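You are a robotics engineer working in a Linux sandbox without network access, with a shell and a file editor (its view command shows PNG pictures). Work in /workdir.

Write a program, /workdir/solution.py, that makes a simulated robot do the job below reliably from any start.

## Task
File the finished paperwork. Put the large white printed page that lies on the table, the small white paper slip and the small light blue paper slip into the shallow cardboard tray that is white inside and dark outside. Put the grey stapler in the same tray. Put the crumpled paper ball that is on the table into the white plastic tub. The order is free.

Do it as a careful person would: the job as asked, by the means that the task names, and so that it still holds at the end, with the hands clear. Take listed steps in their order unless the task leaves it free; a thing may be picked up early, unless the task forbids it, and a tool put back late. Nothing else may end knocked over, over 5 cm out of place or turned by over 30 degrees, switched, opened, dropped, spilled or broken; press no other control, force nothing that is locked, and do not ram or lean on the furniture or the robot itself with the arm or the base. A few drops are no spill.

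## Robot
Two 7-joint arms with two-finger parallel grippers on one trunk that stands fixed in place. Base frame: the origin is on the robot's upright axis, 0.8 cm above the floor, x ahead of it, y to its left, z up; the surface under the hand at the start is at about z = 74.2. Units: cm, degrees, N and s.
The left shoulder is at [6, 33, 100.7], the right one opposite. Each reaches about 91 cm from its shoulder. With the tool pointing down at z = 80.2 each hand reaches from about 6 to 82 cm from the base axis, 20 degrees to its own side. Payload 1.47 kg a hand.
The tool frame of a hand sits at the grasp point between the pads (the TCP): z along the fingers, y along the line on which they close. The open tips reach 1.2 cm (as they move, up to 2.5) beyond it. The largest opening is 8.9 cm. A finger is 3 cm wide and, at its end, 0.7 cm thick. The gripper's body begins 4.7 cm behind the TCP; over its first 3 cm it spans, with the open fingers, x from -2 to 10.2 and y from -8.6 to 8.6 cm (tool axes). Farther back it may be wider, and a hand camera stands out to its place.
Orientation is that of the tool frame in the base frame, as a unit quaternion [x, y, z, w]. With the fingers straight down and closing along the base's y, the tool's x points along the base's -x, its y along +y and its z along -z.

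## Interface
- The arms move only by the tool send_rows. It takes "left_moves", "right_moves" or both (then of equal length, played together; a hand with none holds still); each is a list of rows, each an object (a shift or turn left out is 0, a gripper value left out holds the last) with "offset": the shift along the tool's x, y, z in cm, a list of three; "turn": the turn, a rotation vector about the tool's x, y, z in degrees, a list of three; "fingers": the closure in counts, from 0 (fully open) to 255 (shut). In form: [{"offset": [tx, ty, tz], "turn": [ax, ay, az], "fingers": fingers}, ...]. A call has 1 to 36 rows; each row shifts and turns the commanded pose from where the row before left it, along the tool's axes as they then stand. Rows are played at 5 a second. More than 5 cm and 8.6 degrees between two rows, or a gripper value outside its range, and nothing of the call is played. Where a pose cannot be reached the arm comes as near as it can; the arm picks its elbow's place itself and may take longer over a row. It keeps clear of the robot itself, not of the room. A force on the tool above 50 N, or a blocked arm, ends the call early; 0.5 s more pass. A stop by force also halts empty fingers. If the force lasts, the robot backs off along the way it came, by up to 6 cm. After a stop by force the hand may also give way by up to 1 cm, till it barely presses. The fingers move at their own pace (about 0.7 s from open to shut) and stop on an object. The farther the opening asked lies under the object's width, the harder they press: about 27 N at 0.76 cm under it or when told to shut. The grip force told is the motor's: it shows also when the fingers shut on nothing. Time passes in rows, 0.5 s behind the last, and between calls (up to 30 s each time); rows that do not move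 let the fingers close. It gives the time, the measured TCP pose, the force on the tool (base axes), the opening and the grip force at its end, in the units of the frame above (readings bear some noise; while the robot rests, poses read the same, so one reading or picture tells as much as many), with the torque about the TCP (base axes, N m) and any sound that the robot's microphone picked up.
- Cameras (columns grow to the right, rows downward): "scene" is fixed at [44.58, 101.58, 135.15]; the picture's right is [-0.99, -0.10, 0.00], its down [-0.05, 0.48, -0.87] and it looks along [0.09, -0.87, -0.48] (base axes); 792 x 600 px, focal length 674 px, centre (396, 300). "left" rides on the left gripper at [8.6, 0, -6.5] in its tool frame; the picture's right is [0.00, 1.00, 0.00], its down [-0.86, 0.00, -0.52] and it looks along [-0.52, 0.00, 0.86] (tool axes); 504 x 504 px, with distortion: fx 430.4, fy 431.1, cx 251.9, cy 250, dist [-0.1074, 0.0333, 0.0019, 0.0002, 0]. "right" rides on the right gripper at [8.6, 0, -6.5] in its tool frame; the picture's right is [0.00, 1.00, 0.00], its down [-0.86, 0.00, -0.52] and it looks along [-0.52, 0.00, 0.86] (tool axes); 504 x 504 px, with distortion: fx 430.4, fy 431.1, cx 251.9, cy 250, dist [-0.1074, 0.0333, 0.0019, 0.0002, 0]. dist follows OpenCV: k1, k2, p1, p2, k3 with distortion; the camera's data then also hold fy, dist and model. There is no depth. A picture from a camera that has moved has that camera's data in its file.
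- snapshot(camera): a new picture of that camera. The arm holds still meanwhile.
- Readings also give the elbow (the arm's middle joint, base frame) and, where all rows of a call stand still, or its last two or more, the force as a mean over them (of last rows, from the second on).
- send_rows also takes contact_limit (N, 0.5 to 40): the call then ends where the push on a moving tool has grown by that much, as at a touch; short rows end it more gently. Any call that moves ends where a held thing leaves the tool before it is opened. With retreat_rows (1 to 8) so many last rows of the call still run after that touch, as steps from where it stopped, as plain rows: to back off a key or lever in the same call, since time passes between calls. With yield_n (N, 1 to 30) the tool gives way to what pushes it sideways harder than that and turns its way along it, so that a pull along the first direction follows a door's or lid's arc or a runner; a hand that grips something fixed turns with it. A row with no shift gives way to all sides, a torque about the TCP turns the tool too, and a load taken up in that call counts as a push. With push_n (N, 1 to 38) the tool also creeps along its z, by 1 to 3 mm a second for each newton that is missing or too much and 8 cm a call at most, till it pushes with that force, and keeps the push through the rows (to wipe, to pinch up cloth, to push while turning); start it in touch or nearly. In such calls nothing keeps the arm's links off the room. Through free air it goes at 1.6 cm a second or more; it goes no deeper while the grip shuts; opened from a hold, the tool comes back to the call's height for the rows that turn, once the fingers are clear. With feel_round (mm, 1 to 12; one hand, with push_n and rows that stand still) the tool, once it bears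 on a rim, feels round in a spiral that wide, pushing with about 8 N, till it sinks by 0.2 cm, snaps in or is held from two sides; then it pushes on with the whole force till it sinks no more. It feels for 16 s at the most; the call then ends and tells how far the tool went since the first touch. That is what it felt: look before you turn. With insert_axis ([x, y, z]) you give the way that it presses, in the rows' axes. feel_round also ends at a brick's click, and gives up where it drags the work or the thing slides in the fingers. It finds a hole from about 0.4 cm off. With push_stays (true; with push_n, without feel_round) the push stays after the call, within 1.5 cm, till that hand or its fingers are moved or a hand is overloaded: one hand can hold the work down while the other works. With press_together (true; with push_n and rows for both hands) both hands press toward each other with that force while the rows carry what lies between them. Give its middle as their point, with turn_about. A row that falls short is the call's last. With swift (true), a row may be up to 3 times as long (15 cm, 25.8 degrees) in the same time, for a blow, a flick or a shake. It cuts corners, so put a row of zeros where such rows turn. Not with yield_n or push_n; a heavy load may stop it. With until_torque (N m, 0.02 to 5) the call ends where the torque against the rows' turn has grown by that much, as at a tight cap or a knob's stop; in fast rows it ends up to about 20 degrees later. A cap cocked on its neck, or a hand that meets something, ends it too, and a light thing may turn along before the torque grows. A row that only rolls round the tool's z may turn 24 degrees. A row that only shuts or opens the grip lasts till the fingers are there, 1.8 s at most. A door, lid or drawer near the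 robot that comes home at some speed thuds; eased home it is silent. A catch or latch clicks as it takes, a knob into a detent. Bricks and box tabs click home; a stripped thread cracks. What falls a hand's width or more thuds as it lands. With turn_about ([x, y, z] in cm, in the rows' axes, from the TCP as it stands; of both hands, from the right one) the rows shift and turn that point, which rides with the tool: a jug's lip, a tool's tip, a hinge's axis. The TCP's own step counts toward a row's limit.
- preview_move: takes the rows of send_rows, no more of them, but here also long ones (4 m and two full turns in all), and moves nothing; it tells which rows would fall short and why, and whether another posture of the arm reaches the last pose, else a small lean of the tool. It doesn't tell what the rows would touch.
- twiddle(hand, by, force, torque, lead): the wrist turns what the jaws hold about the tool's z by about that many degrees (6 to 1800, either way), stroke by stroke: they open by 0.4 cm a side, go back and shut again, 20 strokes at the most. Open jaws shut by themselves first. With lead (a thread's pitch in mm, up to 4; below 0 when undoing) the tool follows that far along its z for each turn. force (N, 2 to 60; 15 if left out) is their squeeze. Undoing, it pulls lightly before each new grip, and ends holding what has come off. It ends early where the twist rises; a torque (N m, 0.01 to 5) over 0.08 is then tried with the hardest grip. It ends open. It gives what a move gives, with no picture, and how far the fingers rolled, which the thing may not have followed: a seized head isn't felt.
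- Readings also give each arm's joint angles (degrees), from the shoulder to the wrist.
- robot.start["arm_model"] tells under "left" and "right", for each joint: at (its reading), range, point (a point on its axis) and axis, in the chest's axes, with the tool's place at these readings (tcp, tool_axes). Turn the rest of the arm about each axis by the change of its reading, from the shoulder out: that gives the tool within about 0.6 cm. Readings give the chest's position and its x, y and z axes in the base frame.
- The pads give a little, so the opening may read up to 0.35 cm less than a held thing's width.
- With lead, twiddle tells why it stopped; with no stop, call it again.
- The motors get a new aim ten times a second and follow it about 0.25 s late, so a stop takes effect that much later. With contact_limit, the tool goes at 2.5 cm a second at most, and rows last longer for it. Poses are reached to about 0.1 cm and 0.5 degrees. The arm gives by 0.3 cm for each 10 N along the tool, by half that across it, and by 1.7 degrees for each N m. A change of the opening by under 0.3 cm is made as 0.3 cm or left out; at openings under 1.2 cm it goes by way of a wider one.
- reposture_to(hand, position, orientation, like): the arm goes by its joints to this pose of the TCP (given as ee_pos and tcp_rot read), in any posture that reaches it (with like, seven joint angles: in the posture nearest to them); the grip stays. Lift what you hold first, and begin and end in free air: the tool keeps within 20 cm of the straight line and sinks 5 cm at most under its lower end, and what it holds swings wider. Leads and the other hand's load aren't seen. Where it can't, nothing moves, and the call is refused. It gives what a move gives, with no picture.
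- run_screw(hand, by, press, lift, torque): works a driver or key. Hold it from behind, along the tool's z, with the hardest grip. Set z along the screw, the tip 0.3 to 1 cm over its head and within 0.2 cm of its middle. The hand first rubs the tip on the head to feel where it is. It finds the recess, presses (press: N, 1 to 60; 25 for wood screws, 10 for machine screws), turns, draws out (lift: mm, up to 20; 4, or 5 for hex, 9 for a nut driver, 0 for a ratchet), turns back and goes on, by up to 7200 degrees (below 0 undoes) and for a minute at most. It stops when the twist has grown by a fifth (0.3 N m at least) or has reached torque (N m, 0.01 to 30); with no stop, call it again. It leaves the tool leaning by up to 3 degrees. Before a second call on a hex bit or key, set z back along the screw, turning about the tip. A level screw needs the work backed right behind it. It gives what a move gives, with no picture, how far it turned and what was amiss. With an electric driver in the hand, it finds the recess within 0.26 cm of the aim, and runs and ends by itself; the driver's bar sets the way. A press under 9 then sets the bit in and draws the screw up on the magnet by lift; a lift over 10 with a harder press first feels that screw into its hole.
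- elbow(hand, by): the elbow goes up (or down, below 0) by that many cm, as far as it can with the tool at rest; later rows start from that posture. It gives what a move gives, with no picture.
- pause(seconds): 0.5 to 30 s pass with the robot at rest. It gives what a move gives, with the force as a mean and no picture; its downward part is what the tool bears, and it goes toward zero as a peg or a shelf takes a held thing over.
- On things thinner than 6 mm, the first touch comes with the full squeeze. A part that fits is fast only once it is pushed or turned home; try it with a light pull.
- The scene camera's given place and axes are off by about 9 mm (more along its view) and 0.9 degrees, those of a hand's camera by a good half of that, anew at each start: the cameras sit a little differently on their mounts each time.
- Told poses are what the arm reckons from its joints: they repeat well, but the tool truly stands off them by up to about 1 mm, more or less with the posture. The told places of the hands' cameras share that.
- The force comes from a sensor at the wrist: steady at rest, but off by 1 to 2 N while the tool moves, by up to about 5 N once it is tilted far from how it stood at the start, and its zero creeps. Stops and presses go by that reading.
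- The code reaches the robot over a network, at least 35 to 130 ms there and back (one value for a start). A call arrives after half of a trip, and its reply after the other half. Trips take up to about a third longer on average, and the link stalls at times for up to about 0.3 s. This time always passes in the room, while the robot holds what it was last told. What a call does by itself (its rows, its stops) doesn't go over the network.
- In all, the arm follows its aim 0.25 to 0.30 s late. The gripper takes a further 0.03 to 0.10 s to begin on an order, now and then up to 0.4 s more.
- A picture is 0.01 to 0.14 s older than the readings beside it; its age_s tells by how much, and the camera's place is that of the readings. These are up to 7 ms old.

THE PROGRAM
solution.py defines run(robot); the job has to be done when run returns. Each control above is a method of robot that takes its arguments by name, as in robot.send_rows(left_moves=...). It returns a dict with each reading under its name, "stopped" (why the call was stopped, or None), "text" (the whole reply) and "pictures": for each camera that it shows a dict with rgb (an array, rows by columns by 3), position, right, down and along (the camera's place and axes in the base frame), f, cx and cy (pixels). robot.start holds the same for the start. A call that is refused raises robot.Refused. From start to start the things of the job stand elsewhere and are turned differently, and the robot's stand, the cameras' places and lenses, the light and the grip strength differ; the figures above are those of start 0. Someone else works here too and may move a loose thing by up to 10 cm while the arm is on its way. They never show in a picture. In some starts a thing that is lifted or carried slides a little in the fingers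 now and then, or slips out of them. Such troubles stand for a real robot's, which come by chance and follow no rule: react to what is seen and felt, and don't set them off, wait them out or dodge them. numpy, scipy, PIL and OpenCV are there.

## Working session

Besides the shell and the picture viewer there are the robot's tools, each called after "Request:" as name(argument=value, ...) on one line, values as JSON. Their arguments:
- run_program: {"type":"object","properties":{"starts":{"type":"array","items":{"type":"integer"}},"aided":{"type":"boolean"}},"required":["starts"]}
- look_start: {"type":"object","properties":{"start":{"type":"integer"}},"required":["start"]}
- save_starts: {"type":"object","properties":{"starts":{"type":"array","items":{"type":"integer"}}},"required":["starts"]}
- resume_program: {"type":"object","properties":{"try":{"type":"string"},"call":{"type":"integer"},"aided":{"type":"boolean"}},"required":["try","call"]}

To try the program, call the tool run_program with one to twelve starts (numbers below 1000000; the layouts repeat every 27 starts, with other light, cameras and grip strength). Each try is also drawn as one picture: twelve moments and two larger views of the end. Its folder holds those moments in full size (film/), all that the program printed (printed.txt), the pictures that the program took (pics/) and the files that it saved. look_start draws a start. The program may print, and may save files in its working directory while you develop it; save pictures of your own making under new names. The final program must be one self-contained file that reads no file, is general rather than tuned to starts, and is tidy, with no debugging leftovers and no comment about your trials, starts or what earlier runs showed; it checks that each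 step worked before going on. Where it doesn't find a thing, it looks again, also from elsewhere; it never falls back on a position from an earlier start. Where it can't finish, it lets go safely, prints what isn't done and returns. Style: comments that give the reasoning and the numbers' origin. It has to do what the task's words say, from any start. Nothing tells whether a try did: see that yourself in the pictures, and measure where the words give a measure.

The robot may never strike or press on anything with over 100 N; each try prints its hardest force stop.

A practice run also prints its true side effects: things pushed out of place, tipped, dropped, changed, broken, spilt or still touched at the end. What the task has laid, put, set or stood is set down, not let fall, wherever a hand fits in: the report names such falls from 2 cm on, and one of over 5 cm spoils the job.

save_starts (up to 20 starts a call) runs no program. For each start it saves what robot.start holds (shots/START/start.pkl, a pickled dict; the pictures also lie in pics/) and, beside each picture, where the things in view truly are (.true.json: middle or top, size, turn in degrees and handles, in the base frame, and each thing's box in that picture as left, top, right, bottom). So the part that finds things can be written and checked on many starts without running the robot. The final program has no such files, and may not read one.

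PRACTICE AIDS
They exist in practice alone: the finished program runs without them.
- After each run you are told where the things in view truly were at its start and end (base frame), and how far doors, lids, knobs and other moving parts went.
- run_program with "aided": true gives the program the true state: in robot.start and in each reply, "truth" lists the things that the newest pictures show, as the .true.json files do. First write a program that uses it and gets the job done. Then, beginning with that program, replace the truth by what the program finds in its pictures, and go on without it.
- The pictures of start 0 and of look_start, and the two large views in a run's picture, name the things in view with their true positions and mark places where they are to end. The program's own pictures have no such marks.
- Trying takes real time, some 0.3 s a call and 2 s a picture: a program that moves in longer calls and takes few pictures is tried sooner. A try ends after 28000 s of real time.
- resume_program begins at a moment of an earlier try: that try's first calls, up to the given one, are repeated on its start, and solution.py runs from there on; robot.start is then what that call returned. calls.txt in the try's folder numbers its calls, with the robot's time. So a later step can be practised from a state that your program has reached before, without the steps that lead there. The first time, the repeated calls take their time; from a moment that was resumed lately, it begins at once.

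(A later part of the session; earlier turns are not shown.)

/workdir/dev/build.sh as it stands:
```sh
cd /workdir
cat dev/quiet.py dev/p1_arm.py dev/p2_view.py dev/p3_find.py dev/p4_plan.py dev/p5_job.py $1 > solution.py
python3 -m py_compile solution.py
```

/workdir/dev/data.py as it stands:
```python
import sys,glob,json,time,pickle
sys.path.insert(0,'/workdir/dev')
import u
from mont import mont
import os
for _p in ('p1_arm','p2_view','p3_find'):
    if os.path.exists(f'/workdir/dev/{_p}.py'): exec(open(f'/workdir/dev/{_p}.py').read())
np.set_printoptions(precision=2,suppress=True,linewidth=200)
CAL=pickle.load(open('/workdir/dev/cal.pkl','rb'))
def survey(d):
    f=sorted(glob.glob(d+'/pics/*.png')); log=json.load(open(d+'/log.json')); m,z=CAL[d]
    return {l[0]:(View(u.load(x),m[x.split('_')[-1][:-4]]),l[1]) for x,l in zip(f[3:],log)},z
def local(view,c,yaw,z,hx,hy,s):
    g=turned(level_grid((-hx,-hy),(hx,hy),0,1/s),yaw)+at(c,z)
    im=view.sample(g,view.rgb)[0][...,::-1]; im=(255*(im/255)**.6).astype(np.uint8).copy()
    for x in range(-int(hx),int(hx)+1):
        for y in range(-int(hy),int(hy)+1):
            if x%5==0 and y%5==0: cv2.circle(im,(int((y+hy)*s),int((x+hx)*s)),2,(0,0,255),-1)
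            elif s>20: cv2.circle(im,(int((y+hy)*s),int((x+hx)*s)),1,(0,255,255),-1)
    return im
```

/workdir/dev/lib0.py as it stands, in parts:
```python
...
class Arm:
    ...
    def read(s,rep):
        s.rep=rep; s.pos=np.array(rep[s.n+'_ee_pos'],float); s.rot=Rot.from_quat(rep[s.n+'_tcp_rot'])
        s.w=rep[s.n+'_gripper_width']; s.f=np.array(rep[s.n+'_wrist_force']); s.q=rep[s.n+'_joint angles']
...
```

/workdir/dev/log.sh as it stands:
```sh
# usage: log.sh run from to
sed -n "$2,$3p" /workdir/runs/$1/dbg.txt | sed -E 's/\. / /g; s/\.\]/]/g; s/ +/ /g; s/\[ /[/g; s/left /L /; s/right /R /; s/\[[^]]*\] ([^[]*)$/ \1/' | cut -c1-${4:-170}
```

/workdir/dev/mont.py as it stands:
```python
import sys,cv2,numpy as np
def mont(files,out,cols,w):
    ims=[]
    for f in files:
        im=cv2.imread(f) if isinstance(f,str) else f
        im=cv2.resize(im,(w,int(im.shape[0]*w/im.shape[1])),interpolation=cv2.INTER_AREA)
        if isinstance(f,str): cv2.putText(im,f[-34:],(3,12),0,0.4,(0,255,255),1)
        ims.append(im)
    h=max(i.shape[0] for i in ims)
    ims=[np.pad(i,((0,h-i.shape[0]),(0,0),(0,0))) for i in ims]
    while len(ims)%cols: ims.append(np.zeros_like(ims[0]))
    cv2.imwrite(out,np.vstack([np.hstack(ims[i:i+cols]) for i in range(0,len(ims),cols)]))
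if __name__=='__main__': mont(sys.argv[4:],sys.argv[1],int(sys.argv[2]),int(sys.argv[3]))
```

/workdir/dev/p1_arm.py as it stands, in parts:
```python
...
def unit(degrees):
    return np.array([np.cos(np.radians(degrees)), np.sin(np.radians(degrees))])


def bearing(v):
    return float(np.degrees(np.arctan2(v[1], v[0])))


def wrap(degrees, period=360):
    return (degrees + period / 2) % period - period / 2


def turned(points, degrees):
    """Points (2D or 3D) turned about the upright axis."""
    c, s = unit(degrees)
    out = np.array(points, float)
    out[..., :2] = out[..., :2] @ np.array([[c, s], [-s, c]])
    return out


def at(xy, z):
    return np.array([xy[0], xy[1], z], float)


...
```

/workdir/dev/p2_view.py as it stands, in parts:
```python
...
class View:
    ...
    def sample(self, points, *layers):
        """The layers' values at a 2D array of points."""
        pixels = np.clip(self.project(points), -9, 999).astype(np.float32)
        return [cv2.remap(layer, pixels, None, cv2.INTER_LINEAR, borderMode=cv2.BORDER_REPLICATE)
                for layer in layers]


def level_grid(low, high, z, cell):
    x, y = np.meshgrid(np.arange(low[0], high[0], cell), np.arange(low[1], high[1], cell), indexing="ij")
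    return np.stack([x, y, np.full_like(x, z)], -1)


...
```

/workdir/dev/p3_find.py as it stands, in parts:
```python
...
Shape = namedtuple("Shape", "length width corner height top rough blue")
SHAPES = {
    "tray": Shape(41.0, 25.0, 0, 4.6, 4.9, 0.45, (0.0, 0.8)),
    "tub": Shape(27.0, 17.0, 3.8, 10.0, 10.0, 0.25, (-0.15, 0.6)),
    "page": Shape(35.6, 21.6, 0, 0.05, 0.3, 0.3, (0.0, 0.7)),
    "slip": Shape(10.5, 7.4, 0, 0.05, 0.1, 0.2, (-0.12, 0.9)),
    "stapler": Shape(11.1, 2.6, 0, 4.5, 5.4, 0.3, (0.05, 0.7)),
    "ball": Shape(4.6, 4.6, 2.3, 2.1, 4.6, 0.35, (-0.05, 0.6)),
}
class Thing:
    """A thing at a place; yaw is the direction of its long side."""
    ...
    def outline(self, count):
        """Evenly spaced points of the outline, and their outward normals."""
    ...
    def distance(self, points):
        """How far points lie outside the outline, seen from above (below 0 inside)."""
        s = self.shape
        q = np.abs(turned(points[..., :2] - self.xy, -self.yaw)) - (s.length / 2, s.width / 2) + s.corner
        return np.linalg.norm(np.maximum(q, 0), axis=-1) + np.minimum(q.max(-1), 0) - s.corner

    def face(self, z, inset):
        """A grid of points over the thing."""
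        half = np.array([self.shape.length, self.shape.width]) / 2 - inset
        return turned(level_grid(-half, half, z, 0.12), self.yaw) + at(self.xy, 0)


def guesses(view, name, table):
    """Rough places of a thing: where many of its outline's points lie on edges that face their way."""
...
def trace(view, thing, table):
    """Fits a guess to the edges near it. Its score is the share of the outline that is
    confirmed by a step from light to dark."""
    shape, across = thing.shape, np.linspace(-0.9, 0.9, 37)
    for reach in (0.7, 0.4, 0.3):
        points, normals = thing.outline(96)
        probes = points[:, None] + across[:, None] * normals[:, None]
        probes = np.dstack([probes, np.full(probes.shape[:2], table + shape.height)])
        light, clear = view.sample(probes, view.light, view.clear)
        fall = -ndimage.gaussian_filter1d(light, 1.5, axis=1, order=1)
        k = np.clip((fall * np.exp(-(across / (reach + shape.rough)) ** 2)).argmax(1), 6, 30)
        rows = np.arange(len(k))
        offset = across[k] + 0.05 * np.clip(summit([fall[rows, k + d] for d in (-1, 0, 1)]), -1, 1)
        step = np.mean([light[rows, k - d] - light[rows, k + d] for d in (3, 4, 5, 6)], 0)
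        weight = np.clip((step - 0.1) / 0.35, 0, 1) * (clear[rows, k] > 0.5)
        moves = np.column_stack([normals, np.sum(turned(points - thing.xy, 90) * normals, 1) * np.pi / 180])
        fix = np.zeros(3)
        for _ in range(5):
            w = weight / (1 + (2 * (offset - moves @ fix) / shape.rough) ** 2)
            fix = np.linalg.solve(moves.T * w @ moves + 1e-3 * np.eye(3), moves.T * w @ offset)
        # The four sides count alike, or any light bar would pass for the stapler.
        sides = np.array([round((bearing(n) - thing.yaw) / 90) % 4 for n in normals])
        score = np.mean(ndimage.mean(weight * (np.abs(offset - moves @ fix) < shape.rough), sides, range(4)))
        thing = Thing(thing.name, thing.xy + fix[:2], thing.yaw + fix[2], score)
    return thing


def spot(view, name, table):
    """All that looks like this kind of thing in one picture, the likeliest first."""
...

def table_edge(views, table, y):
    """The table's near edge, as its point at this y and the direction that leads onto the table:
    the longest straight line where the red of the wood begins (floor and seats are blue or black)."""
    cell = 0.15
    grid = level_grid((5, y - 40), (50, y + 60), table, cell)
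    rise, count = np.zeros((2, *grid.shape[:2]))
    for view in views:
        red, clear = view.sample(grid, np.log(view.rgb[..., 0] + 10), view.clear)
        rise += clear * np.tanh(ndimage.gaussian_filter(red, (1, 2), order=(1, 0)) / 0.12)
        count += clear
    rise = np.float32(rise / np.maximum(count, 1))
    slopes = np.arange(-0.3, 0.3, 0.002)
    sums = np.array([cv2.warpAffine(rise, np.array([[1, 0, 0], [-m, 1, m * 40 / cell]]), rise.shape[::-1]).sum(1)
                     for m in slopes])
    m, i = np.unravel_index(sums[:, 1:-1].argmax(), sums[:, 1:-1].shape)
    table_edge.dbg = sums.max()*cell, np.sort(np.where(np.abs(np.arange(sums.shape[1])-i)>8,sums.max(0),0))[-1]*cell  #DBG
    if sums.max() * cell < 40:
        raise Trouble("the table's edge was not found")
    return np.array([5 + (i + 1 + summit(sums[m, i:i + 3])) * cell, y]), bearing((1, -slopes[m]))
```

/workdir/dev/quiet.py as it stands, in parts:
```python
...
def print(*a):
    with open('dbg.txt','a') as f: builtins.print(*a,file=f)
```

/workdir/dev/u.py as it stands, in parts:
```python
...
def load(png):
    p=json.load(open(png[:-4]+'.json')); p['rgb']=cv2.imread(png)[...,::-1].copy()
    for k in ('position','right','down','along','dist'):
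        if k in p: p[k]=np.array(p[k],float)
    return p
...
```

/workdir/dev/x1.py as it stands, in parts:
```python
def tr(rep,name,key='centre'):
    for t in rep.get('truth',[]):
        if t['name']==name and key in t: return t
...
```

```bash
cd /workdir && grep -v -e right -e left runs/012_start6/dbg.txt; python3 - <<'E'
import sys,glob,cv2; sys.path.insert(0,'dev')
from mont import mont
f=sorted(glob.glob('runs/012_start6/pics/*scene.png'))[-12:]
mont([cv2.imread(x)[140:540,392:792] for x in f],'dev/m0.jpg',6,280)
E
```

```text
       [64.7, -9.6, 93.3] [[63.6, 8.2, 82.6], [64.3, 8.1, 104.2], [68.1, -27.0, 103.9], [67.2, -27.1, 82.4]] 104.2 0.06
       [64.1, -9.6, 87.8] [[62.6, 8.2, 77.1], [63.5, 8.1, 98.7], [67.5, -27.1, 98.4], [66.1, -27.2, 76.9]] 98.7 0.06
       [59.6, -10.1, 87.1] [[58.6, 7.6, 76.4], [57.1, 7.5, 97.9], [61.7, -27.7, 98.0], [62.8, -27.7, 76.4]] 98.0 0.12
       [57.6, -10.4, 86.0] [[59.9, 7.7, 75.9], [52.3, 7.0, 96.1], [56.1, -28.3, 96.3], [64.1, -27.6, 76.4]] 96.3 0.39
       [55.8, -10.4, 84.3] [[61.5, 8.0, 76.6], [47.6, 6.6, 92.8], [51.3, -28.8, 92.9], [65.5, -27.3, 77.1]] 93.1 0.68
       [55.5, -10.6, 82.5] [[63.0, 8.0, 77.0], [45.8, 6.4, 89.3], [49.3, -29.0, 89.5], [66.7, -27.4, 78.0]] 89.8 0.82
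       [58.7, -10.3, 80.8] [[66.1, 8.3, 75.0], [48.7, 6.6, 87.5], [52.2, -28.7, 87.7], [69.6, -27.1, 75.5]] 88.0 0.84
       [62.2, -10.0, 79.4] [[69.9, 8.6, 75.0], [52.9, 7.0, 86.4], [56.4, -28.3, 86.9], [73.4, -26.9, 75.3]] 86.9 0.82
       [67.4, -9.5, 78.0] [[75.6, 9.1, 75.0], [57.8, 7.5, 84.4], [61.2, -27.9, 84.8], [78.8, -26.4, 75.4]] 84.9 0.85
       [71.7, -9.1, 76.1] [[80.4, 9.6, 75.0], [60.6, 7.7, 80.1], [64.0, -27.6, 80.2], [83.8, -25.8, 75.5]] 80.7 0.94
       [72.5, -9.0, 75.2] [[81.5, 9.8, 75.0], [60.0, 7.7, 75.0], [63.4, -27.7, 75.6], [84.9, -25.7, 75.5]] 75.6 1.0
       [72.5, -9.0, 75.2] [[81.5, 9.8, 75.0], [60.0, 7.7, 75.0], [63.4, -27.7, 75.6], [84.9, -25.7, 75.5]] 75.6 1.0
```

View /workdir/dev/m0.jpg

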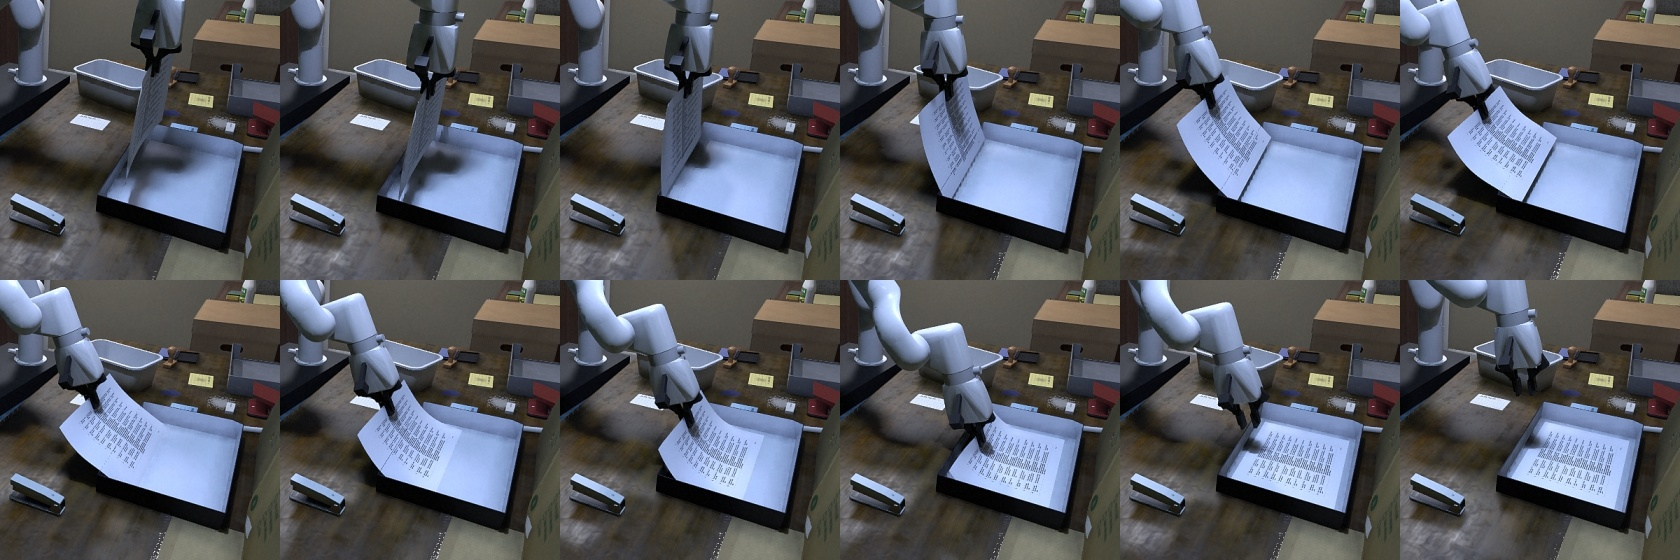

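View /workdir/dev/m1.jpg

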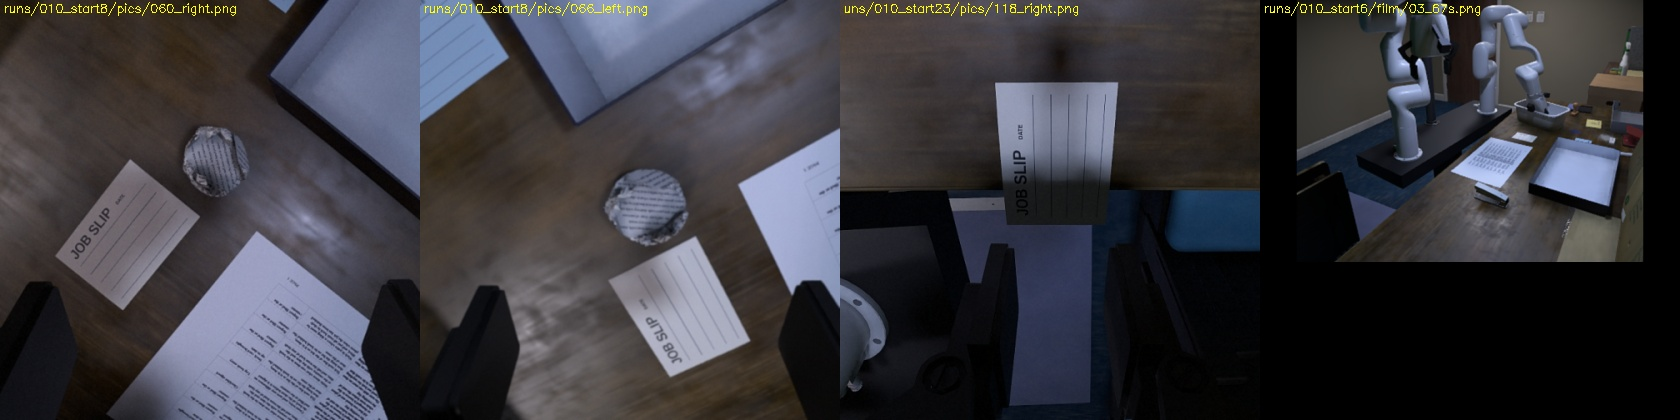

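```bash
cd /workdir && grep -e seen -e survey runs/010_start8/dbg.txt | cut -c1-260; grep -e "seen tray" -e survey runs/010_start6/dbg.txt runs/010_start23/dbg.txt -h| cut -c1-260; cat > /tmp/a.py <<'E'
exec(open('/workdir/dev/data.py').read())
ims=[];prof=[]
for d in list(CAL):
    S,z=survey(d); v,T=S['B']; t=T['cardboard tray floor']
    f=spot(v,'tray',z)
    if not f: print(d,'none'); continue
    f=f[0]; yaw=t['yaw']+wrap(f.yaw+90-t['yaw'],180)
    print(d[-3:],round(f.score,2),turned(f.xy-t['top'][:2],-t['yaw']),round(yaw-t['yaw'],1),t['yaw'])
    ims.append(local(v,f.xy+turned([-11,-19],yaw),yaw,z+4.6,4,4,25))
    th=Thing('tray',f.xy,yaw+90); p,n=th.outline(44); ac=np.linspace(-1,1,41)
    pr=p[:,None]+ac[:,None]*n[:,None]; l,c=v.sample(np.dstack([pr,np.full(pr.shape[:2],z+4.6)]),v.light,v.clear)
    k=np.clip((-ndimage.gaussian_filter1d(l,1.5,axis=1,order=1)).argmax(1),6,34); r=np.arange(44)
    prof.append(np.where(c[:,20]>.5,[ac[k],np.mean([l[r,k-d]-l[r,k+d] for d in (3,4,5,6)],0)],np.nan))
print(np.nanmedian(prof,0)); print(Thing('tray',(0,0),90).outline(44)[0].T.round())
mont(ims,'/workdir/dev/m0.jpg',8,200)
E
python3 /tmp/a.py
```

```text
survey tray [44.4 -8.9] 96 0.45; tub [34.9 44.2] 4 0.90; page [73.1 -2.7] 97 0.44; slip [43.  13.2] 4 1.00; slip [68.3 22. ] 97 1.00; stapler [ 55.3 -37.8] 11 1.00; ball [52.5 12.8] -0 0.40;
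   seen tub [34.85 44.19] 3.9 1.0
   seen ball [52.71 12.35] -0.0 0.68
   seen ball [46.32 14.69] 0.0 0.42
   seen ball [40.75 14.29] 0.0 0.41
   seen ball [52.79 12.43] -0.0 0.62
   seen ball [24.34 -0.84] 0.0 0.62
   seen ball [46.23 14.91] 0.0 0.42
   seen ball [69.44 18.87] -0.0 0.41
survey tray [74.2 -5.6] 96 0.48; tub [34.9 44.2] 4 0.90; page [ 41.8 -13.1] 95 0.98; slip [43.  13.2] 4 1.00; slip [68.3 22. ] 97 1.00; stapler [ 55.3 -37.7] 11 1.00; ball [52.5 11.9] -0 0.74;
   seen ball [52.83 12.34] -0.0 0.74
   seen ball [52.28 11.89] -0.0 0.6
   seen ball [41.52 14.01] 0.0 0.41
survey tray [72.8 -7.3] 95 0.58; tub [40.8 30.7] 167 1.00; page [ 40.3 -15.2] 95 0.90; slip [66.9 19.8] 97 1.00; slip [41.6 11.1] 4 0.99; stapler [ 53.6 -40. ] 11 1.00; ball [50. 10.] -0 0.85;
   seen tray [72.88 -7.91] 95.1 0.67
   seen tray [72.71 -7.97] 95.5 0.61
   seen tray [72.71 -7.97] 95.5 0.65
   seen tray [72.75 -8.  ] 95.5 0.65
   seen tray [72.76 -8.  ] 95.4 0.6
survey tray [ 68.4 -36.7] 86 0.56; tub [48.3  8.4] 34 0.99; page [ 35.3 -38.1] 85 0.86; slip [ 41.1 -12.7] 174 1.00; slip [67.4 -8.5] 87 1.00; stapler [ 43.9 -64.7] 177 0.98; ball [68.   0.6] 0 0.75;
   seen tray [ 68.42 -36.64] 85.2 0.72
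t27 0.75 [-0.46 -1.  ] 0.2 173.0
t30 0.71 [-0.29 -0.79] -0.5 -176.0
t34 0.64 [-0.46 -0.97] -0.4 -177.0
t47 0.88 [-0.16 -0.88] -0.6 3.0
t12 0.66 [-0.18 -0.81] -0.5 -178.0
t13 0.8 [-0.09 -1.08] 0.1 175.0
t21 0.7 [-0.38 -0.84] -0.5 178.0
t23 0.49 [-0.43 -0.9 ] -0.7 176.0
t26 0.63 [-0.34 -0.86] -0.3 -180.0
t35 0.64 [-0.22 -1.53] -0.2 -174.0
t44 0.84 [-0.24 -0.89] 0.2 175.0
rt5 0.55 [-0.82 -1.18] -0.1 173.0
t52 0.74 [-0.38 -0.8 ] 0.1 176.0
t64 0.7 [-0.26 -0.92] -0.3 178.0
t69 0.72 [-0.04 -1.03] 0.2 -7.0
rt7 0.63 [-0.29 -0.9 ] -0.5 -177.0
[[-0.1  -0.05 -0.05  0.    0.    0.    0.03  0.05  0.05  0.1   0.1   0.1   0.1   0.3   0.    0.05  0.03  0.    0.   -0.05  0.    0.    0.3   0.3   0.3   0.25  0.23  0.18  0.15  0.03 -0.05 -0.1
  -0.15 -0.35 -0.45 -0.47 -0.12 -0.07 -0.05  0.    0.    0.    0.05  0.05]
 [ 0.63  1.19  1.05  1.1   1.06  1.1   1.09  1.12  1.34  1.3   1.37  1.25  1.05  0.08  1.34  1.44  1.19  1.1   0.55  0.49  0.83  0.67  0.36  0.34  0.41  0.48  0.47  0.56  0.51  0.49  0.46  0.5
   0.53  0.52  0.63  0.19  0.28  0.35  0.41  0.5   0.47  0.28  0.29  0.19]]
[[-12. -12. -12. -12. -12. -12. -12. -12. -12. -12. -12. -12. -13. -13. -10.  -7.  -4.  -1.   2.   5.   8.  11.  12.  12.  12.  12.  12.  12.  12.  12.  12.  12.  12.  12.  13.  13.  10.   7.   4.
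    1.  -2.  -5.  -8. -11.]
 [ 19.  16.  13.  10.   7.   4.   1.  -2.  -5.  -8. -11. -14. -17. -20. -20. -20. -20. -20. -20. -20. -20. -20. -19. -16. -13. -10.  -7.  -4.  -1.   2.   5.   8.  11.  14.  17.  20.  20.  20.  20.
   20.  20.  20.  20.  20.]]
```

View /workdir/dev/m0.jpg

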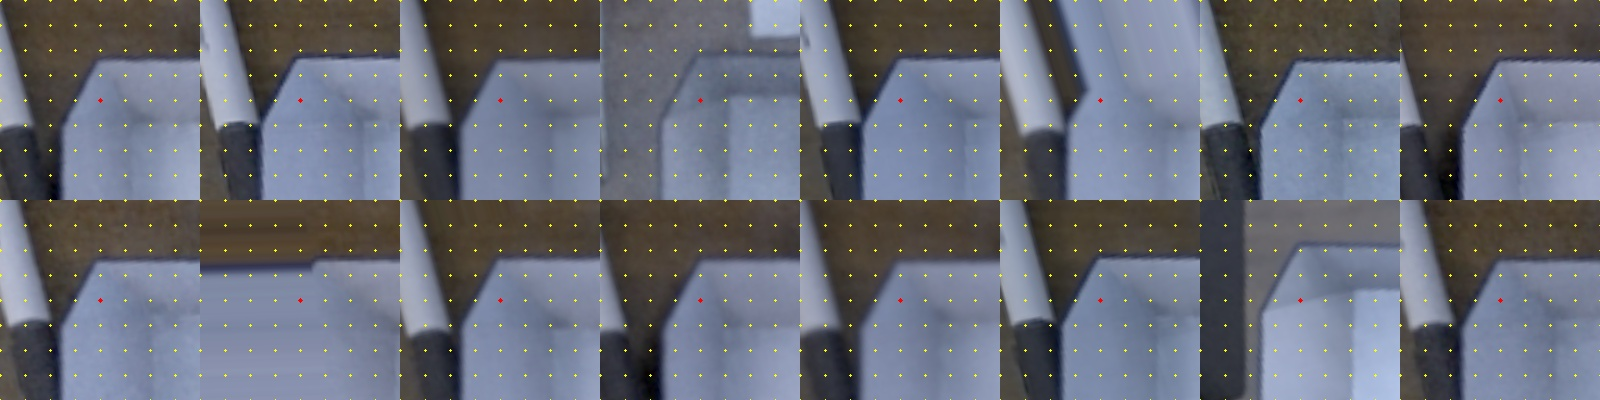

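```bash
cd /workdir && sh dev/log.sh 010_start8 1 16 150; python3 dev/mont.py dev/m1.jpg 6 280 $(ls runs/010_start8/pics/*.png | sed -n 4,15p)
```

```text
 L 0.0 [38.55 25.61 111.72] [180 0 0] 8.88 [0 0 0] [69 -38 -37 117 -22 95 -144]  
 R 0.0 [38.51 -7.14 108.16] [180 0 0] 8.88 [0 0 0] [40 -12 -1 111 -0 81 -141]  
 L 6.4 [38.04 48 118.13] [25 0 -0] 8.88 [0 -0.3 0.1] [12 -23 -27 101 -10 100 11]  
 L 8.0 [38.04 47.94 117.99] [25 0 0] 8.88 [-0.1 0.1 0.1] [-25 -20 0 102 -0 98 -0]  
 R 11.0 [46.71 -19.48 116.88] [100 -5 31] 8.88 [-0.2 0 0.3] [22 -8 -19 98 28 94 -96]  
 R 14.6 [42.25 -23.8 102.98] [10 0 -0] 8.88 [-0.2 0.3 0.3] [11 -20 3 127 1 73 4]  
 R 16.5 [56.16 -23.76 119.91] [10 31 5] 8.88 [-0.1 -0.2 0.4] [10 -15 1 107 -0 58 0]  
 R 20.0 [39.96 -52.73 117.5 ] [-90 0 -25] 8.88 [0.2 -0.5 0.3] [-19 -22 2 110 -23 85 74]  
 R 22.7 [38.07 -47.94 117.98] [-25 0 0] 8.88 [0 0.1 0 ] [-7 -21 -13 102 -4 98 5]  
 L 24.9 [37.05 26.5 118.86] [60 15 27] 8.88 [-0.2 0.4 -0.2] [-25 -44 35 116 -4 88 64]  
 L 26.9 [37.04 26.41 118.78] [60 15 27] 8.88 [-0.2 0.1 -0.1] [38 -31 -1 114 -31 99 93]  
 L 30.0 [50.27 13.1 105.55] [-21 5 -2] 8.88 [0.3 -0.2 0.3] [48 -3 -23 107 -2 71 5]  
 L 32.9 [47.95 14.37 114.8 ] [-90 0 -31] 8.88 [0.2 -0.4 0.3] [55 -14 -39 106 21 77 -77]  
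 L 34.6 [47.95 14.49 114.8 ] [-90 -0 -31] 8.88 [-0.3 -0.4 1.1] [10 -10 -1 104 31 82 -85]  
 L 37.5 [52.91 20.39 114.85] [-15 30 -8] 8.88 [-0.1 -0.4 0.3] [-4 -22 15 120 10 50 -7]  
table 75.63977560954193 [32.32373531 -57 ] 6.050758027617297 {'left': array([-0.59744773, -0.00458505, -0.48655422, -0.12473764, -0.12952277,
```

View /workdir/dev/m1.jpg

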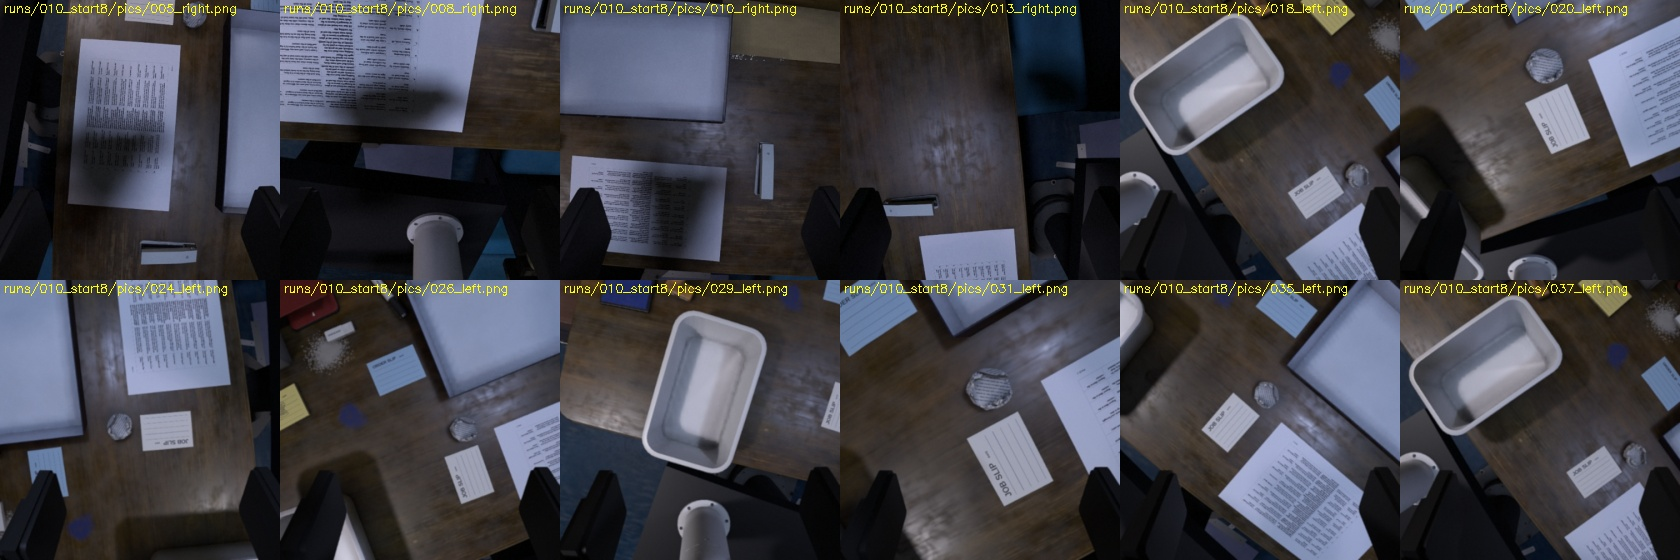

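```bash
cd /workdir && cat > /tmp/a.py <<'E'
exec(open('/workdir/dev/data.py').read())
k=int(sys.argv[1]); out=[]
def feats(view,t,z):
    ac=np.linspace(-.9,.9,37); p,n=t.outline(96); pr=p[:,None]+ac[:,None]*n[:,None]
    l,c=view.sample(np.dstack([pr,np.full(pr.shape[:2],z+t.shape.height)]),view.light,view.clear)
    g=level_grid(t.xy-4,t.xy+4,z+2.1,.1); L,=view.sample(g,view.light); D=np.abs(cv2.GaussianBlur(L,(0,0),.8)-cv2.GaussianBlur(L,(0,0),2.5)); r=t.distance(g)
    return l,c,D[r<-.3].mean(),np.median(D[(r>.6)&(r<1.6)]),np.median(D[r<-.3])
for d in list(CAL)[k::2]:
    S,z=survey(d); T=S['station'][1]; tr=T['cardboard tray']; t=T['first printed page']; c=np.array(t['own_corners']); yaw=bearing(c[0]-c[1]+c[3]-c[2]); P=np.array(t['centre'][:2]); f=lambda n:np.array(T[n]['centre'][:2])
    big=[Thing('tray',f('cardboard tray'),tr['yaw']+90),Thing('tub',f('white tub'),T['white tub']['yaw']),Thing('page',P,yaw+90),Thing('slip',f('loose job slip'),yaw),Thing('slip',f('loose order slip'),yaw+91),Thing('stapler',f('stapler'),yaw)]
    for tag,(v,_) in S.items():
        b=Thing('ball',f('paper ball'),0); vis=feats(v,b,z)[1].min()>.5
        fs=[t for t in (trace(v,g,z) for g in guesses(v,'ball',z)) if (t.xy-P)@unit(yaw)>-13.8 and all(o.distance(t.xy)>0 for o in big)]
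        ok=[t for t in fs if np.linalg.norm(t.xy-b.xy)<1.2]
        if vis and not ok: print('missed',d,tag)
        for t in fs:
            e=np.linalg.norm(t.xy-b.xy); rgb,=v.sample(t.face(z+2.1,.7),v.rgb); m=np.median(rgb.reshape(-1,3),0)+1
            if e<1.2 and vis or e>3 and -.05<np.log(m[2]/m[0])<.6: out.append((d,tag,e,t.score,*feats(v,t,z)))
pickle.dump(out,open(f'/tmp/ball{k}.pkl','wb'))
E
export OMP_NUM_THREADS=1; python3 /tmp/a.py 0 & python3 /tmp/a.py 1; wait
cat > /tmp/b.py <<'E'
exec(open('/workdir/dev/data.py').read())
R=pickle.load(open('/tmp/ball0.pkl','rb'))+pickle.load(open('/tmp/ball1.pkl','rb'))
ok=np.array([r[2]<1.2 for r in R])
for name,f in (('score',lambda r:r[3]),('mean',lambda r:r[6]*10),('med',lambda r:r[8]*10),('ratio',lambda r:r[8]/r[7]),('diff',lambda r:10*(r[8]-r[7]))):
    x=np.array([f(r) for r in R]); print(name,np.sort(x[ok])[:10],np.sort(x[~ok])[-8:],ok.sum(),(~ok).sum())
print([(round(r[3],2),round(float(r[8]/r[7]),1),r[1]) for r in sorted(R,key=lambda r:-r[3]) if r[2]>3][:12].__repr__().replace('np.float64',''))
print([(round(r[3],2),round(float(r[8]/r[7]),1),r[1]) for r in sorted(R,key=lambda r:r[3]) if r[2]<3][:12].__repr__().replace('np.float64',''))
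E
python3 /tmp/b.py
```

```text
missed /workdir/runs/009_start26 E
score [0.47 0.51 0.52 0.53 0.53 0.54 0.54 0.54 0.57 0.57] [0.39 0.39 0.4  0.4  0.41 0.42 0.43 0.48] 68 79
mean [0.26 0.3  0.31 0.35 0.35 0.36 0.37 0.37 0.37 0.37] [0.91 0.92 0.99 1.   1.01 1.02 1.11 1.12] 68 79
med [0.17 0.23 0.24 0.25 0.25 0.25 0.26 0.26 0.27 0.28] [0.55 0.55 0.56 0.57 0.57 0.59 0.61 0.74] 68 79
ratio [0.84 0.98 1.08 1.09 1.11 1.11 1.15 1.27 1.29 1.31] [2.   2.05 2.07 2.15 2.49 3.07 3.24 4.25] 68 79
diff [-0.03 -0.01  0.02  0.02  0.03  0.03  0.03  0.06  0.06  0.07] [0.23 0.26 0.3  0.31 0.33 0.34 0.42 0.5 ] 68 79
[((0.48), 1.3, 'paper ball'), ((0.43), 0.4, 'D'), ((0.42), 0.5, 'D'), ((0.41), 0.2, 'D'), ((0.4), 1.8, 'paper ball'), ((0.4), 1.8, 'F'), ((0.39), 2.2, 'paper ball'), ((0.39), 1.4, 'F'), ((0.39), 1.4, 'A'), ((0.38), 0.8, 'F'), ((0.38), 1.7, 'paper ball'), ((0.38), 1.0, 'F')]
[((0.47), 1.1, 'G'), ((0.51), 1.1, 'F'), ((0.52), 1.2, 'C'), ((0.53), 1.4, 'G'), ((0.53), 1.1, 'G'), ((0.54), 2.2, 'C'), ((0.54), 1.9, 'F'), ((0.54), 5.5, 'paper ball'), ((0.57), 1.6, 'B'), ((0.57), 3.0, 'H'), ((0.58), 0.8, 'C'), ((0.59), 2.1, 'F')]
```

```bash
cd /workdir && cat > /tmp/b.py <<'E'
exec(open('/workdir/dev/data.py').read())
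R=pickle.load(open('/tmp/ball0.pkl','rb'))+pickle.load(open('/tmp/ball1.pkl','rb'))
ok=np.array([r[2]<1.2 for r in R]); ac=np.linspace(-.9,.9,37); rows=np.arange(96)
def sc(r,lo,span,rough,mode):
    l,c=r[4:6]; fall=-ndimage.gaussian_filter1d(l,1.5,axis=1,order=1)
    k=np.clip((fall*np.exp(-(ac/(.3+rough))**2)).argmax(1),6,30)
    ins=np.mean([l[rows,k-d] for d in (3,4,5,6)],0)
    out=np.mean([l[rows,k+d] for d in (3,4,5,6)],0) if mode==0 else np.min([l[rows,k+d] for d in (1,2,3,4,5,6)],0)
    return np.mean(np.clip((ins-out-lo)/span,0,1)*(np.abs(ac[k])<rough)*(c[rows,k]>.5))
for a in product((.05,.1),(.2,.35),(.35,.55),(0,1)):
    x=np.array([sc(r,*a) for r in R]); print(a,np.sort(x[ok])[[0,1,3,10,30]],np.sort(x[~ok])[[-20,-5,-2,-1]])
x=np.array([np.median(r[4][:,:8])-np.median(r[4][:,-6:]) for r in R]);print(np.sort(x[ok])[[0,1,3,10,30]],np.sort(x[~ok])[[-20,-5,-2,-1]])
x=np.array([np.mean(np.clip((r[4][:,2:10].mean(1)-r[4][:,-8:].mean(1))/.25,0,1)) for r in R]);print(np.sort(x[ok])[[0,1,3,10,30]],np.sort(x[~ok])[[-20,-5,-2,-1]])
E
python3 /tmp/b.py
```

```text
(0.05, 0.2, 0.35, 0) [0.55 0.55 0.58 0.64 0.74] [0.43 0.5  0.55 0.6 ]
(0.05, 0.2, 0.35, 1) [0.55 0.56 0.58 0.66 0.75] [0.44 0.56 0.59 0.62]
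(0.05, 0.2, 0.55, 0) [0.61 0.64 0.66 0.77 0.9 ] [0.48 0.62 0.63 0.66]
(0.05, 0.2, 0.55, 1) [0.61 0.64 0.67 0.83 0.9 ] [0.5  0.68 0.71 0.72]
(0.05, 0.35, 0.35, 0) [0.51 0.54 0.55 0.61 0.7 ] [0.38 0.43 0.47 0.48]
(0.05, 0.35, 0.35, 1) [0.53 0.55 0.56 0.64 0.73] [0.41 0.48 0.5  0.5 ]
(0.05, 0.35, 0.55, 0) [0.61 0.62 0.63 0.73 0.87] [0.45 0.52 0.53 0.57]
(0.05, 0.35, 0.55, 1) [0.61 0.62 0.65 0.77 0.88] [0.47 0.59 0.63 0.63]
(0.1, 0.2, 0.35, 0) [0.53 0.55 0.56 0.61 0.72] [0.4  0.44 0.48 0.5 ]
(0.1, 0.2, 0.35, 1) [0.54 0.55 0.57 0.65 0.75] [0.41 0.51 0.53 0.54]
(0.1, 0.2, 0.55, 0) [0.61 0.63 0.65 0.74 0.88] [0.45 0.55 0.57 0.57]
(0.1, 0.2, 0.55, 1) [0.61 0.63 0.66 0.8  0.89] [0.48 0.62 0.67 0.67]
(0.1, 0.35, 0.35, 0) [0.48 0.51 0.53 0.59 0.68] [0.35 0.41 0.43 0.46]
(0.1, 0.35, 0.35, 1) [0.51 0.53 0.54 0.61 0.71] [0.38 0.43 0.44 0.49]
(0.1, 0.35, 0.55, 0) [0.6  0.61 0.61 0.69 0.85] [0.43 0.47 0.51 0.55]
(0.1, 0.35, 0.55, 1) [0.61 0.61 0.63 0.74 0.86] [0.45 0.54 0.57 0.58]
[0.26 0.3  0.31 0.39 0.59] [0.94 1.27 1.37 1.46]
[0.46 0.62 0.64 0.75 0.91] [0.77 0.84 0.88 0.92]
```

```bash
cd /workdir && python3 - <<'E'
s=open('dev/p3_find.py').read()
s=s.replace("Shape(4.6, 4.6, 2.3, 2.1, 4.6, 0.35","Shape(4.7, 4.7, 2.35, 2.1, 4.6, 0.55")
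s=s.replace("0, 4.6, 4.9, 0.45","0, 4.6, 4.9, 0.55")
s=s.replace("""        step = np.mean([light[rows, k - d] - light[rows, k + d] for d in (3, 4, 5, 6)], 0)
""","""        # The darkest spot outside counts: against the table's sheen, the tray shows just a dark line.
        step = (np.mean([light[rows, k - d] for d in range(3, 7)], 0)
                - np.min([light[rows, k + d] for d in range(1, 7)], 0))
""")
s=s.replace('''def table_edge(''','''def tray_floor(tray, table):
    """The middle of the tray's floor. One corner is torn open and shows as a dark notch; the two
    walls there sag outward, which shifts the rim's middle by (0.9, 0.3) cm toward it."""
    def notch(sign):
        probes = level_grid((-0.25, -0.25), (0.3, 0.3), table + tray.shape.height, 0.1)
        corner, wall = (tray.view.sample(probes + at(tray.xy + sign * turned(p, tray.yaw), 0), tray.view.light)[0]
                        for p in ((20.1, -12.0), (19.3, -11.0)))
        return wall.mean() - corner.mean()

    tray_floor.dbg = notch(1), notch(-1)  #DBG
    return tray.xy - np.clip((notch(1) - notch(-1)) / 0.25, -1, 1) * turned((0.9, -0.3), tray.yaw)


def table_edge(''')
open('dev/p3_find.py','w').write(s)
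E
cat > dev/t_find.py <<'E'
exec(open('/workdir/dev/data.py').read())
rec=[]
k=int(sys.argv[1])
for d in list(CAL)[k::2]:
    S,z=survey(d); T=S['station'][1]
    for tag,(v,_) in S.items():
        for name in SHAPES:
            for i,t in enumerate(spot(v,name,z)):
                near=min((np.linalg.norm(np.array(x['centre'][:2])-t.xy),n) for n,x in T.items() if 'centre' in x and n not in('stapler arm','staple carrier','staple magazine'))
                rec.append((d,tag,name,t.xy,t.yaw,t.score,near))
                if name=='tray' and tag=='B' and i==0:
                    t.view=v; print(d[-3:],round(t.score,2),tray_floor(t,z)-T['cardboard tray floor']['top'][:2],np.array(tray_floor.dbg))
pickle.dump(rec,open(f'/tmp/rec{k}.pkl','wb'))
E
cat > dev/t_find2.py <<'E'
import pickle,numpy as np,collections
rec=pickle.load(open('/tmp/rec0.pkl','rb'))+pickle.load(open('/tmp/rec1.pkl','rb'))
N={'page':['first printed page'],'slip':['loose job slip','loose order slip'],'stapler':['stapler'],'ball':['paper ball'],'tray':['cardboard tray'],'tub':['white tub']}
for name in N:
    for tn in N[name]:
        good=[r for r in rec if r[2]==name and r[6][1]==tn and r[6][0]<1.5]
        best=collections.defaultdict(lambda:(0,0))
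        for r in good: best[r[0]]=max(best[r[0]],(r[5],r[6][0]))
        print(tn,len(best),'best scores',np.sort([b[0] for b in best.values()]).round(2)[:6],'err',np.sort([b[1] for b in best.values()]).round(2)[-3:])
    bad=sorted([r for r in rec if r[2]==name and not(r[6][1] in N[name] and r[6][0]<2.5)],key=lambda r:-r[5])[:4]
    for r in bad: print('    FALSE',r[0][-3:],r[1],r[3].round(),round(r[5],2),r[6][1],round(r[6][0],1))
E
export OMP_NUM_THREADS=1; python3 dev/t_find.py 0 & python3 dev/t_find.py 1; wait; python3 dev/t_find2.py
```

```text
t27 0.8 [0.17 0.08] [1.02 0.46]
t34 0.78 [0.14 0.07] [ 1.15 -0.  ]
t12 0.88 [-0.13 -0.07] [1.4  0.23]
t21 0.8 [ 0.06 -0.07] [1.14 0.02]
t26 0.78 [ 0.02 -0.04] [ 1.16 -0.08]
t44 0.91 [-0.07 -0.  ] [1.14 0.01]
t52 0.82 [ 0.08 -0.11] [1.04 0.1 ]
t69 0.82 [ 0.2  -0.12] [-0.08  0.56]
t30 0.89 [-0.03 -0.11] [1.34 0.26]
t47 0.91 [ 0.05 -0.35] [0.03 0.18]
t13 0.85 [-0.19  0.19] [ 1.31 -0.08]
t23 0.54 [0.85 1.75] [1.14 1.42]
t35 0.64 [0.03 1.41] [0.26 0.23]
rt5 0.59 [0.53 0.21] [ 1.06 -0.06]
t64 0.87 [-0.04  0.02] [ 1.24 -0.02]
rt7 0.8 [-0.01  0.01] [1.21 0.  ]
first printed page 16 best scores [0.55 0.64 0.74 0.76 0.79 0.8 ] err [0.17 0.21 0.44]
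    FALSE t34 E [ 38. -17.] 0.6 first printed page 7.6
    FALSE t23 E [49. 10.] 0.58 white tub 1.6
    FALSE t44 F [51. 25.] 0.51 white tub 3.1
    FALSE t69 C [ 62. -22.] 0.5 cardboard tray 3.6
loose job slip 16 best scores [0.94 1.   1.   1.   1.   1.  ] err [0.14 0.17 0.18]
loose order slip 16 best scores [1. 1. 1. 1. 1. 1.] err [0.18 0.18 0.29]
    FALSE t23 F [65. 39.] 0.82 ink pad lid 0.1
    FALSE t30 C [29. -7.] 0.56 first printed page 14.4
    FALSE t35 C [34. -1.] 0.56 first printed page 14.5
    FALSE t69 B [ 79. -46.] 0.56 cardboard tray 26.6
stapler 16 best scores [0.94 0.94 0.94 0.97 0.97 0.97] err [0.25 0.28 0.29]
    FALSE t44 F [84. 30.] 0.67 slip pad 7.7
    FALSE t64 F [78. 22.] 0.67 eraser 2.8
    FALSE t13 D [ 31. -22.] 0.67 first printed page 13.0
    FALSE t27 F [82. 21.] 0.65 slip pad 7.7
paper ball 16 best scores [0.87 0.93 0.93 0.93 0.95 0.95] err [0.21 0.21 0.32]
    FALSE t44 station [ 21. -43.] 0.78 first printed page 27.6
    FALSE t44 D [ 27. -18.] 0.77 first printed page 14.7
    FALSE t13 A [ 16. -49.] 0.77 stapler 35.5
    FALSE t23 station [ 41. -65.] 0.75 stapler 2.7
cardboard tray 16 best scores [0.54 0.59 0.64 0.78 0.78 0.8 ] err [0.34 0.6  0.74]
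    FALSE t30 C [ 43. -14.] 0.51 first printed page 8.3
    FALSE t47 C [ 39. -18.] 0.49 first printed page 3.7
    FALSE t47 E [ 40. -17.] 0.47 first printed page 2.6
    FALSE t30 D [ 28. -23.] 0.47 first printed page 9.5
white tub 16 best scores [0.66 0.7  0.72 0.75 0.75 0.81] err [0.17 0.18 0.19]
    FALSE t26 D [ 38. -24.] 0.6 first printed page 5.7
    FALSE rt7 D [ 40. -25.] 0.6 first printed page 4.9
    FALSE t52 D [ 41. -27.] 0.58 first printed page 4.4
    FALSE t26 E [ 38. -12.] 0.53 first printed page 12.6
```

```bash
cd /workdir && grep -n -B3 "changed by" runs/010_start23/dbg.txt | cut -c1-130; python3 - <<'E'
import sys,glob,cv2; sys.path.insert(0,'dev')
from mont import mont
a=cv2.imread('runs/010_start6/film/03_67s.png'); print(a.shape)
h,w=a.shape[:2]
b=cv2.imread('runs/010_start6/film/11_365s.png')
c=cv2.imread('runs/010_start6/film/04_85s.png')
mont([cv2.resize(x,(520,520),interpolation=cv2.INTER_CUBIC) for x in (a[int(.25*h):int(.55*h),int(.57*w):int(.57*w+.3*h)],b[:int(.4*h),int(.62*w):int(.62*w+.4*h)],c[int(.3*h):int(.7*h),int(.48*w):int(.48*w+.4*h)])],'dev/m0.jpg',3,520)
E
```

```text
29-   left 55.6 [6.823e+01 2.000e-02 8.001e+01] [-28.  13.  -7.] 3.76 [-1.6  0.8  3.9] [ 14.  49.  19.  81. -22.  39.  13.] [ 30. 
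30-   left 58.0 [68.22 -0.13 92.53] [-28.  13.  -7.] 3.53 [-0.1 -0.7 -0.3] [ 13.  40.  22.  74. -18.  54.  10.] [ 28.  26. 120.]  
31-   left 64.9 [48.45  8.03 92.55] [124. -14.  20.] 3.49 [-0.4  0.2 -0.5] [ 38.  25.  -4.  89.  -7.  88. 160.] [ 20.  23. 125.]  
32:   left 72.0 [48.47  8.05 80.47] [124. -14.  20.] 3.49 [-0.4  0.5  0.6] [ 36.  33.  -2.  97.  -8.  72. 162.] [ 23.  21. 122.] s
(400, 640, 3)
```

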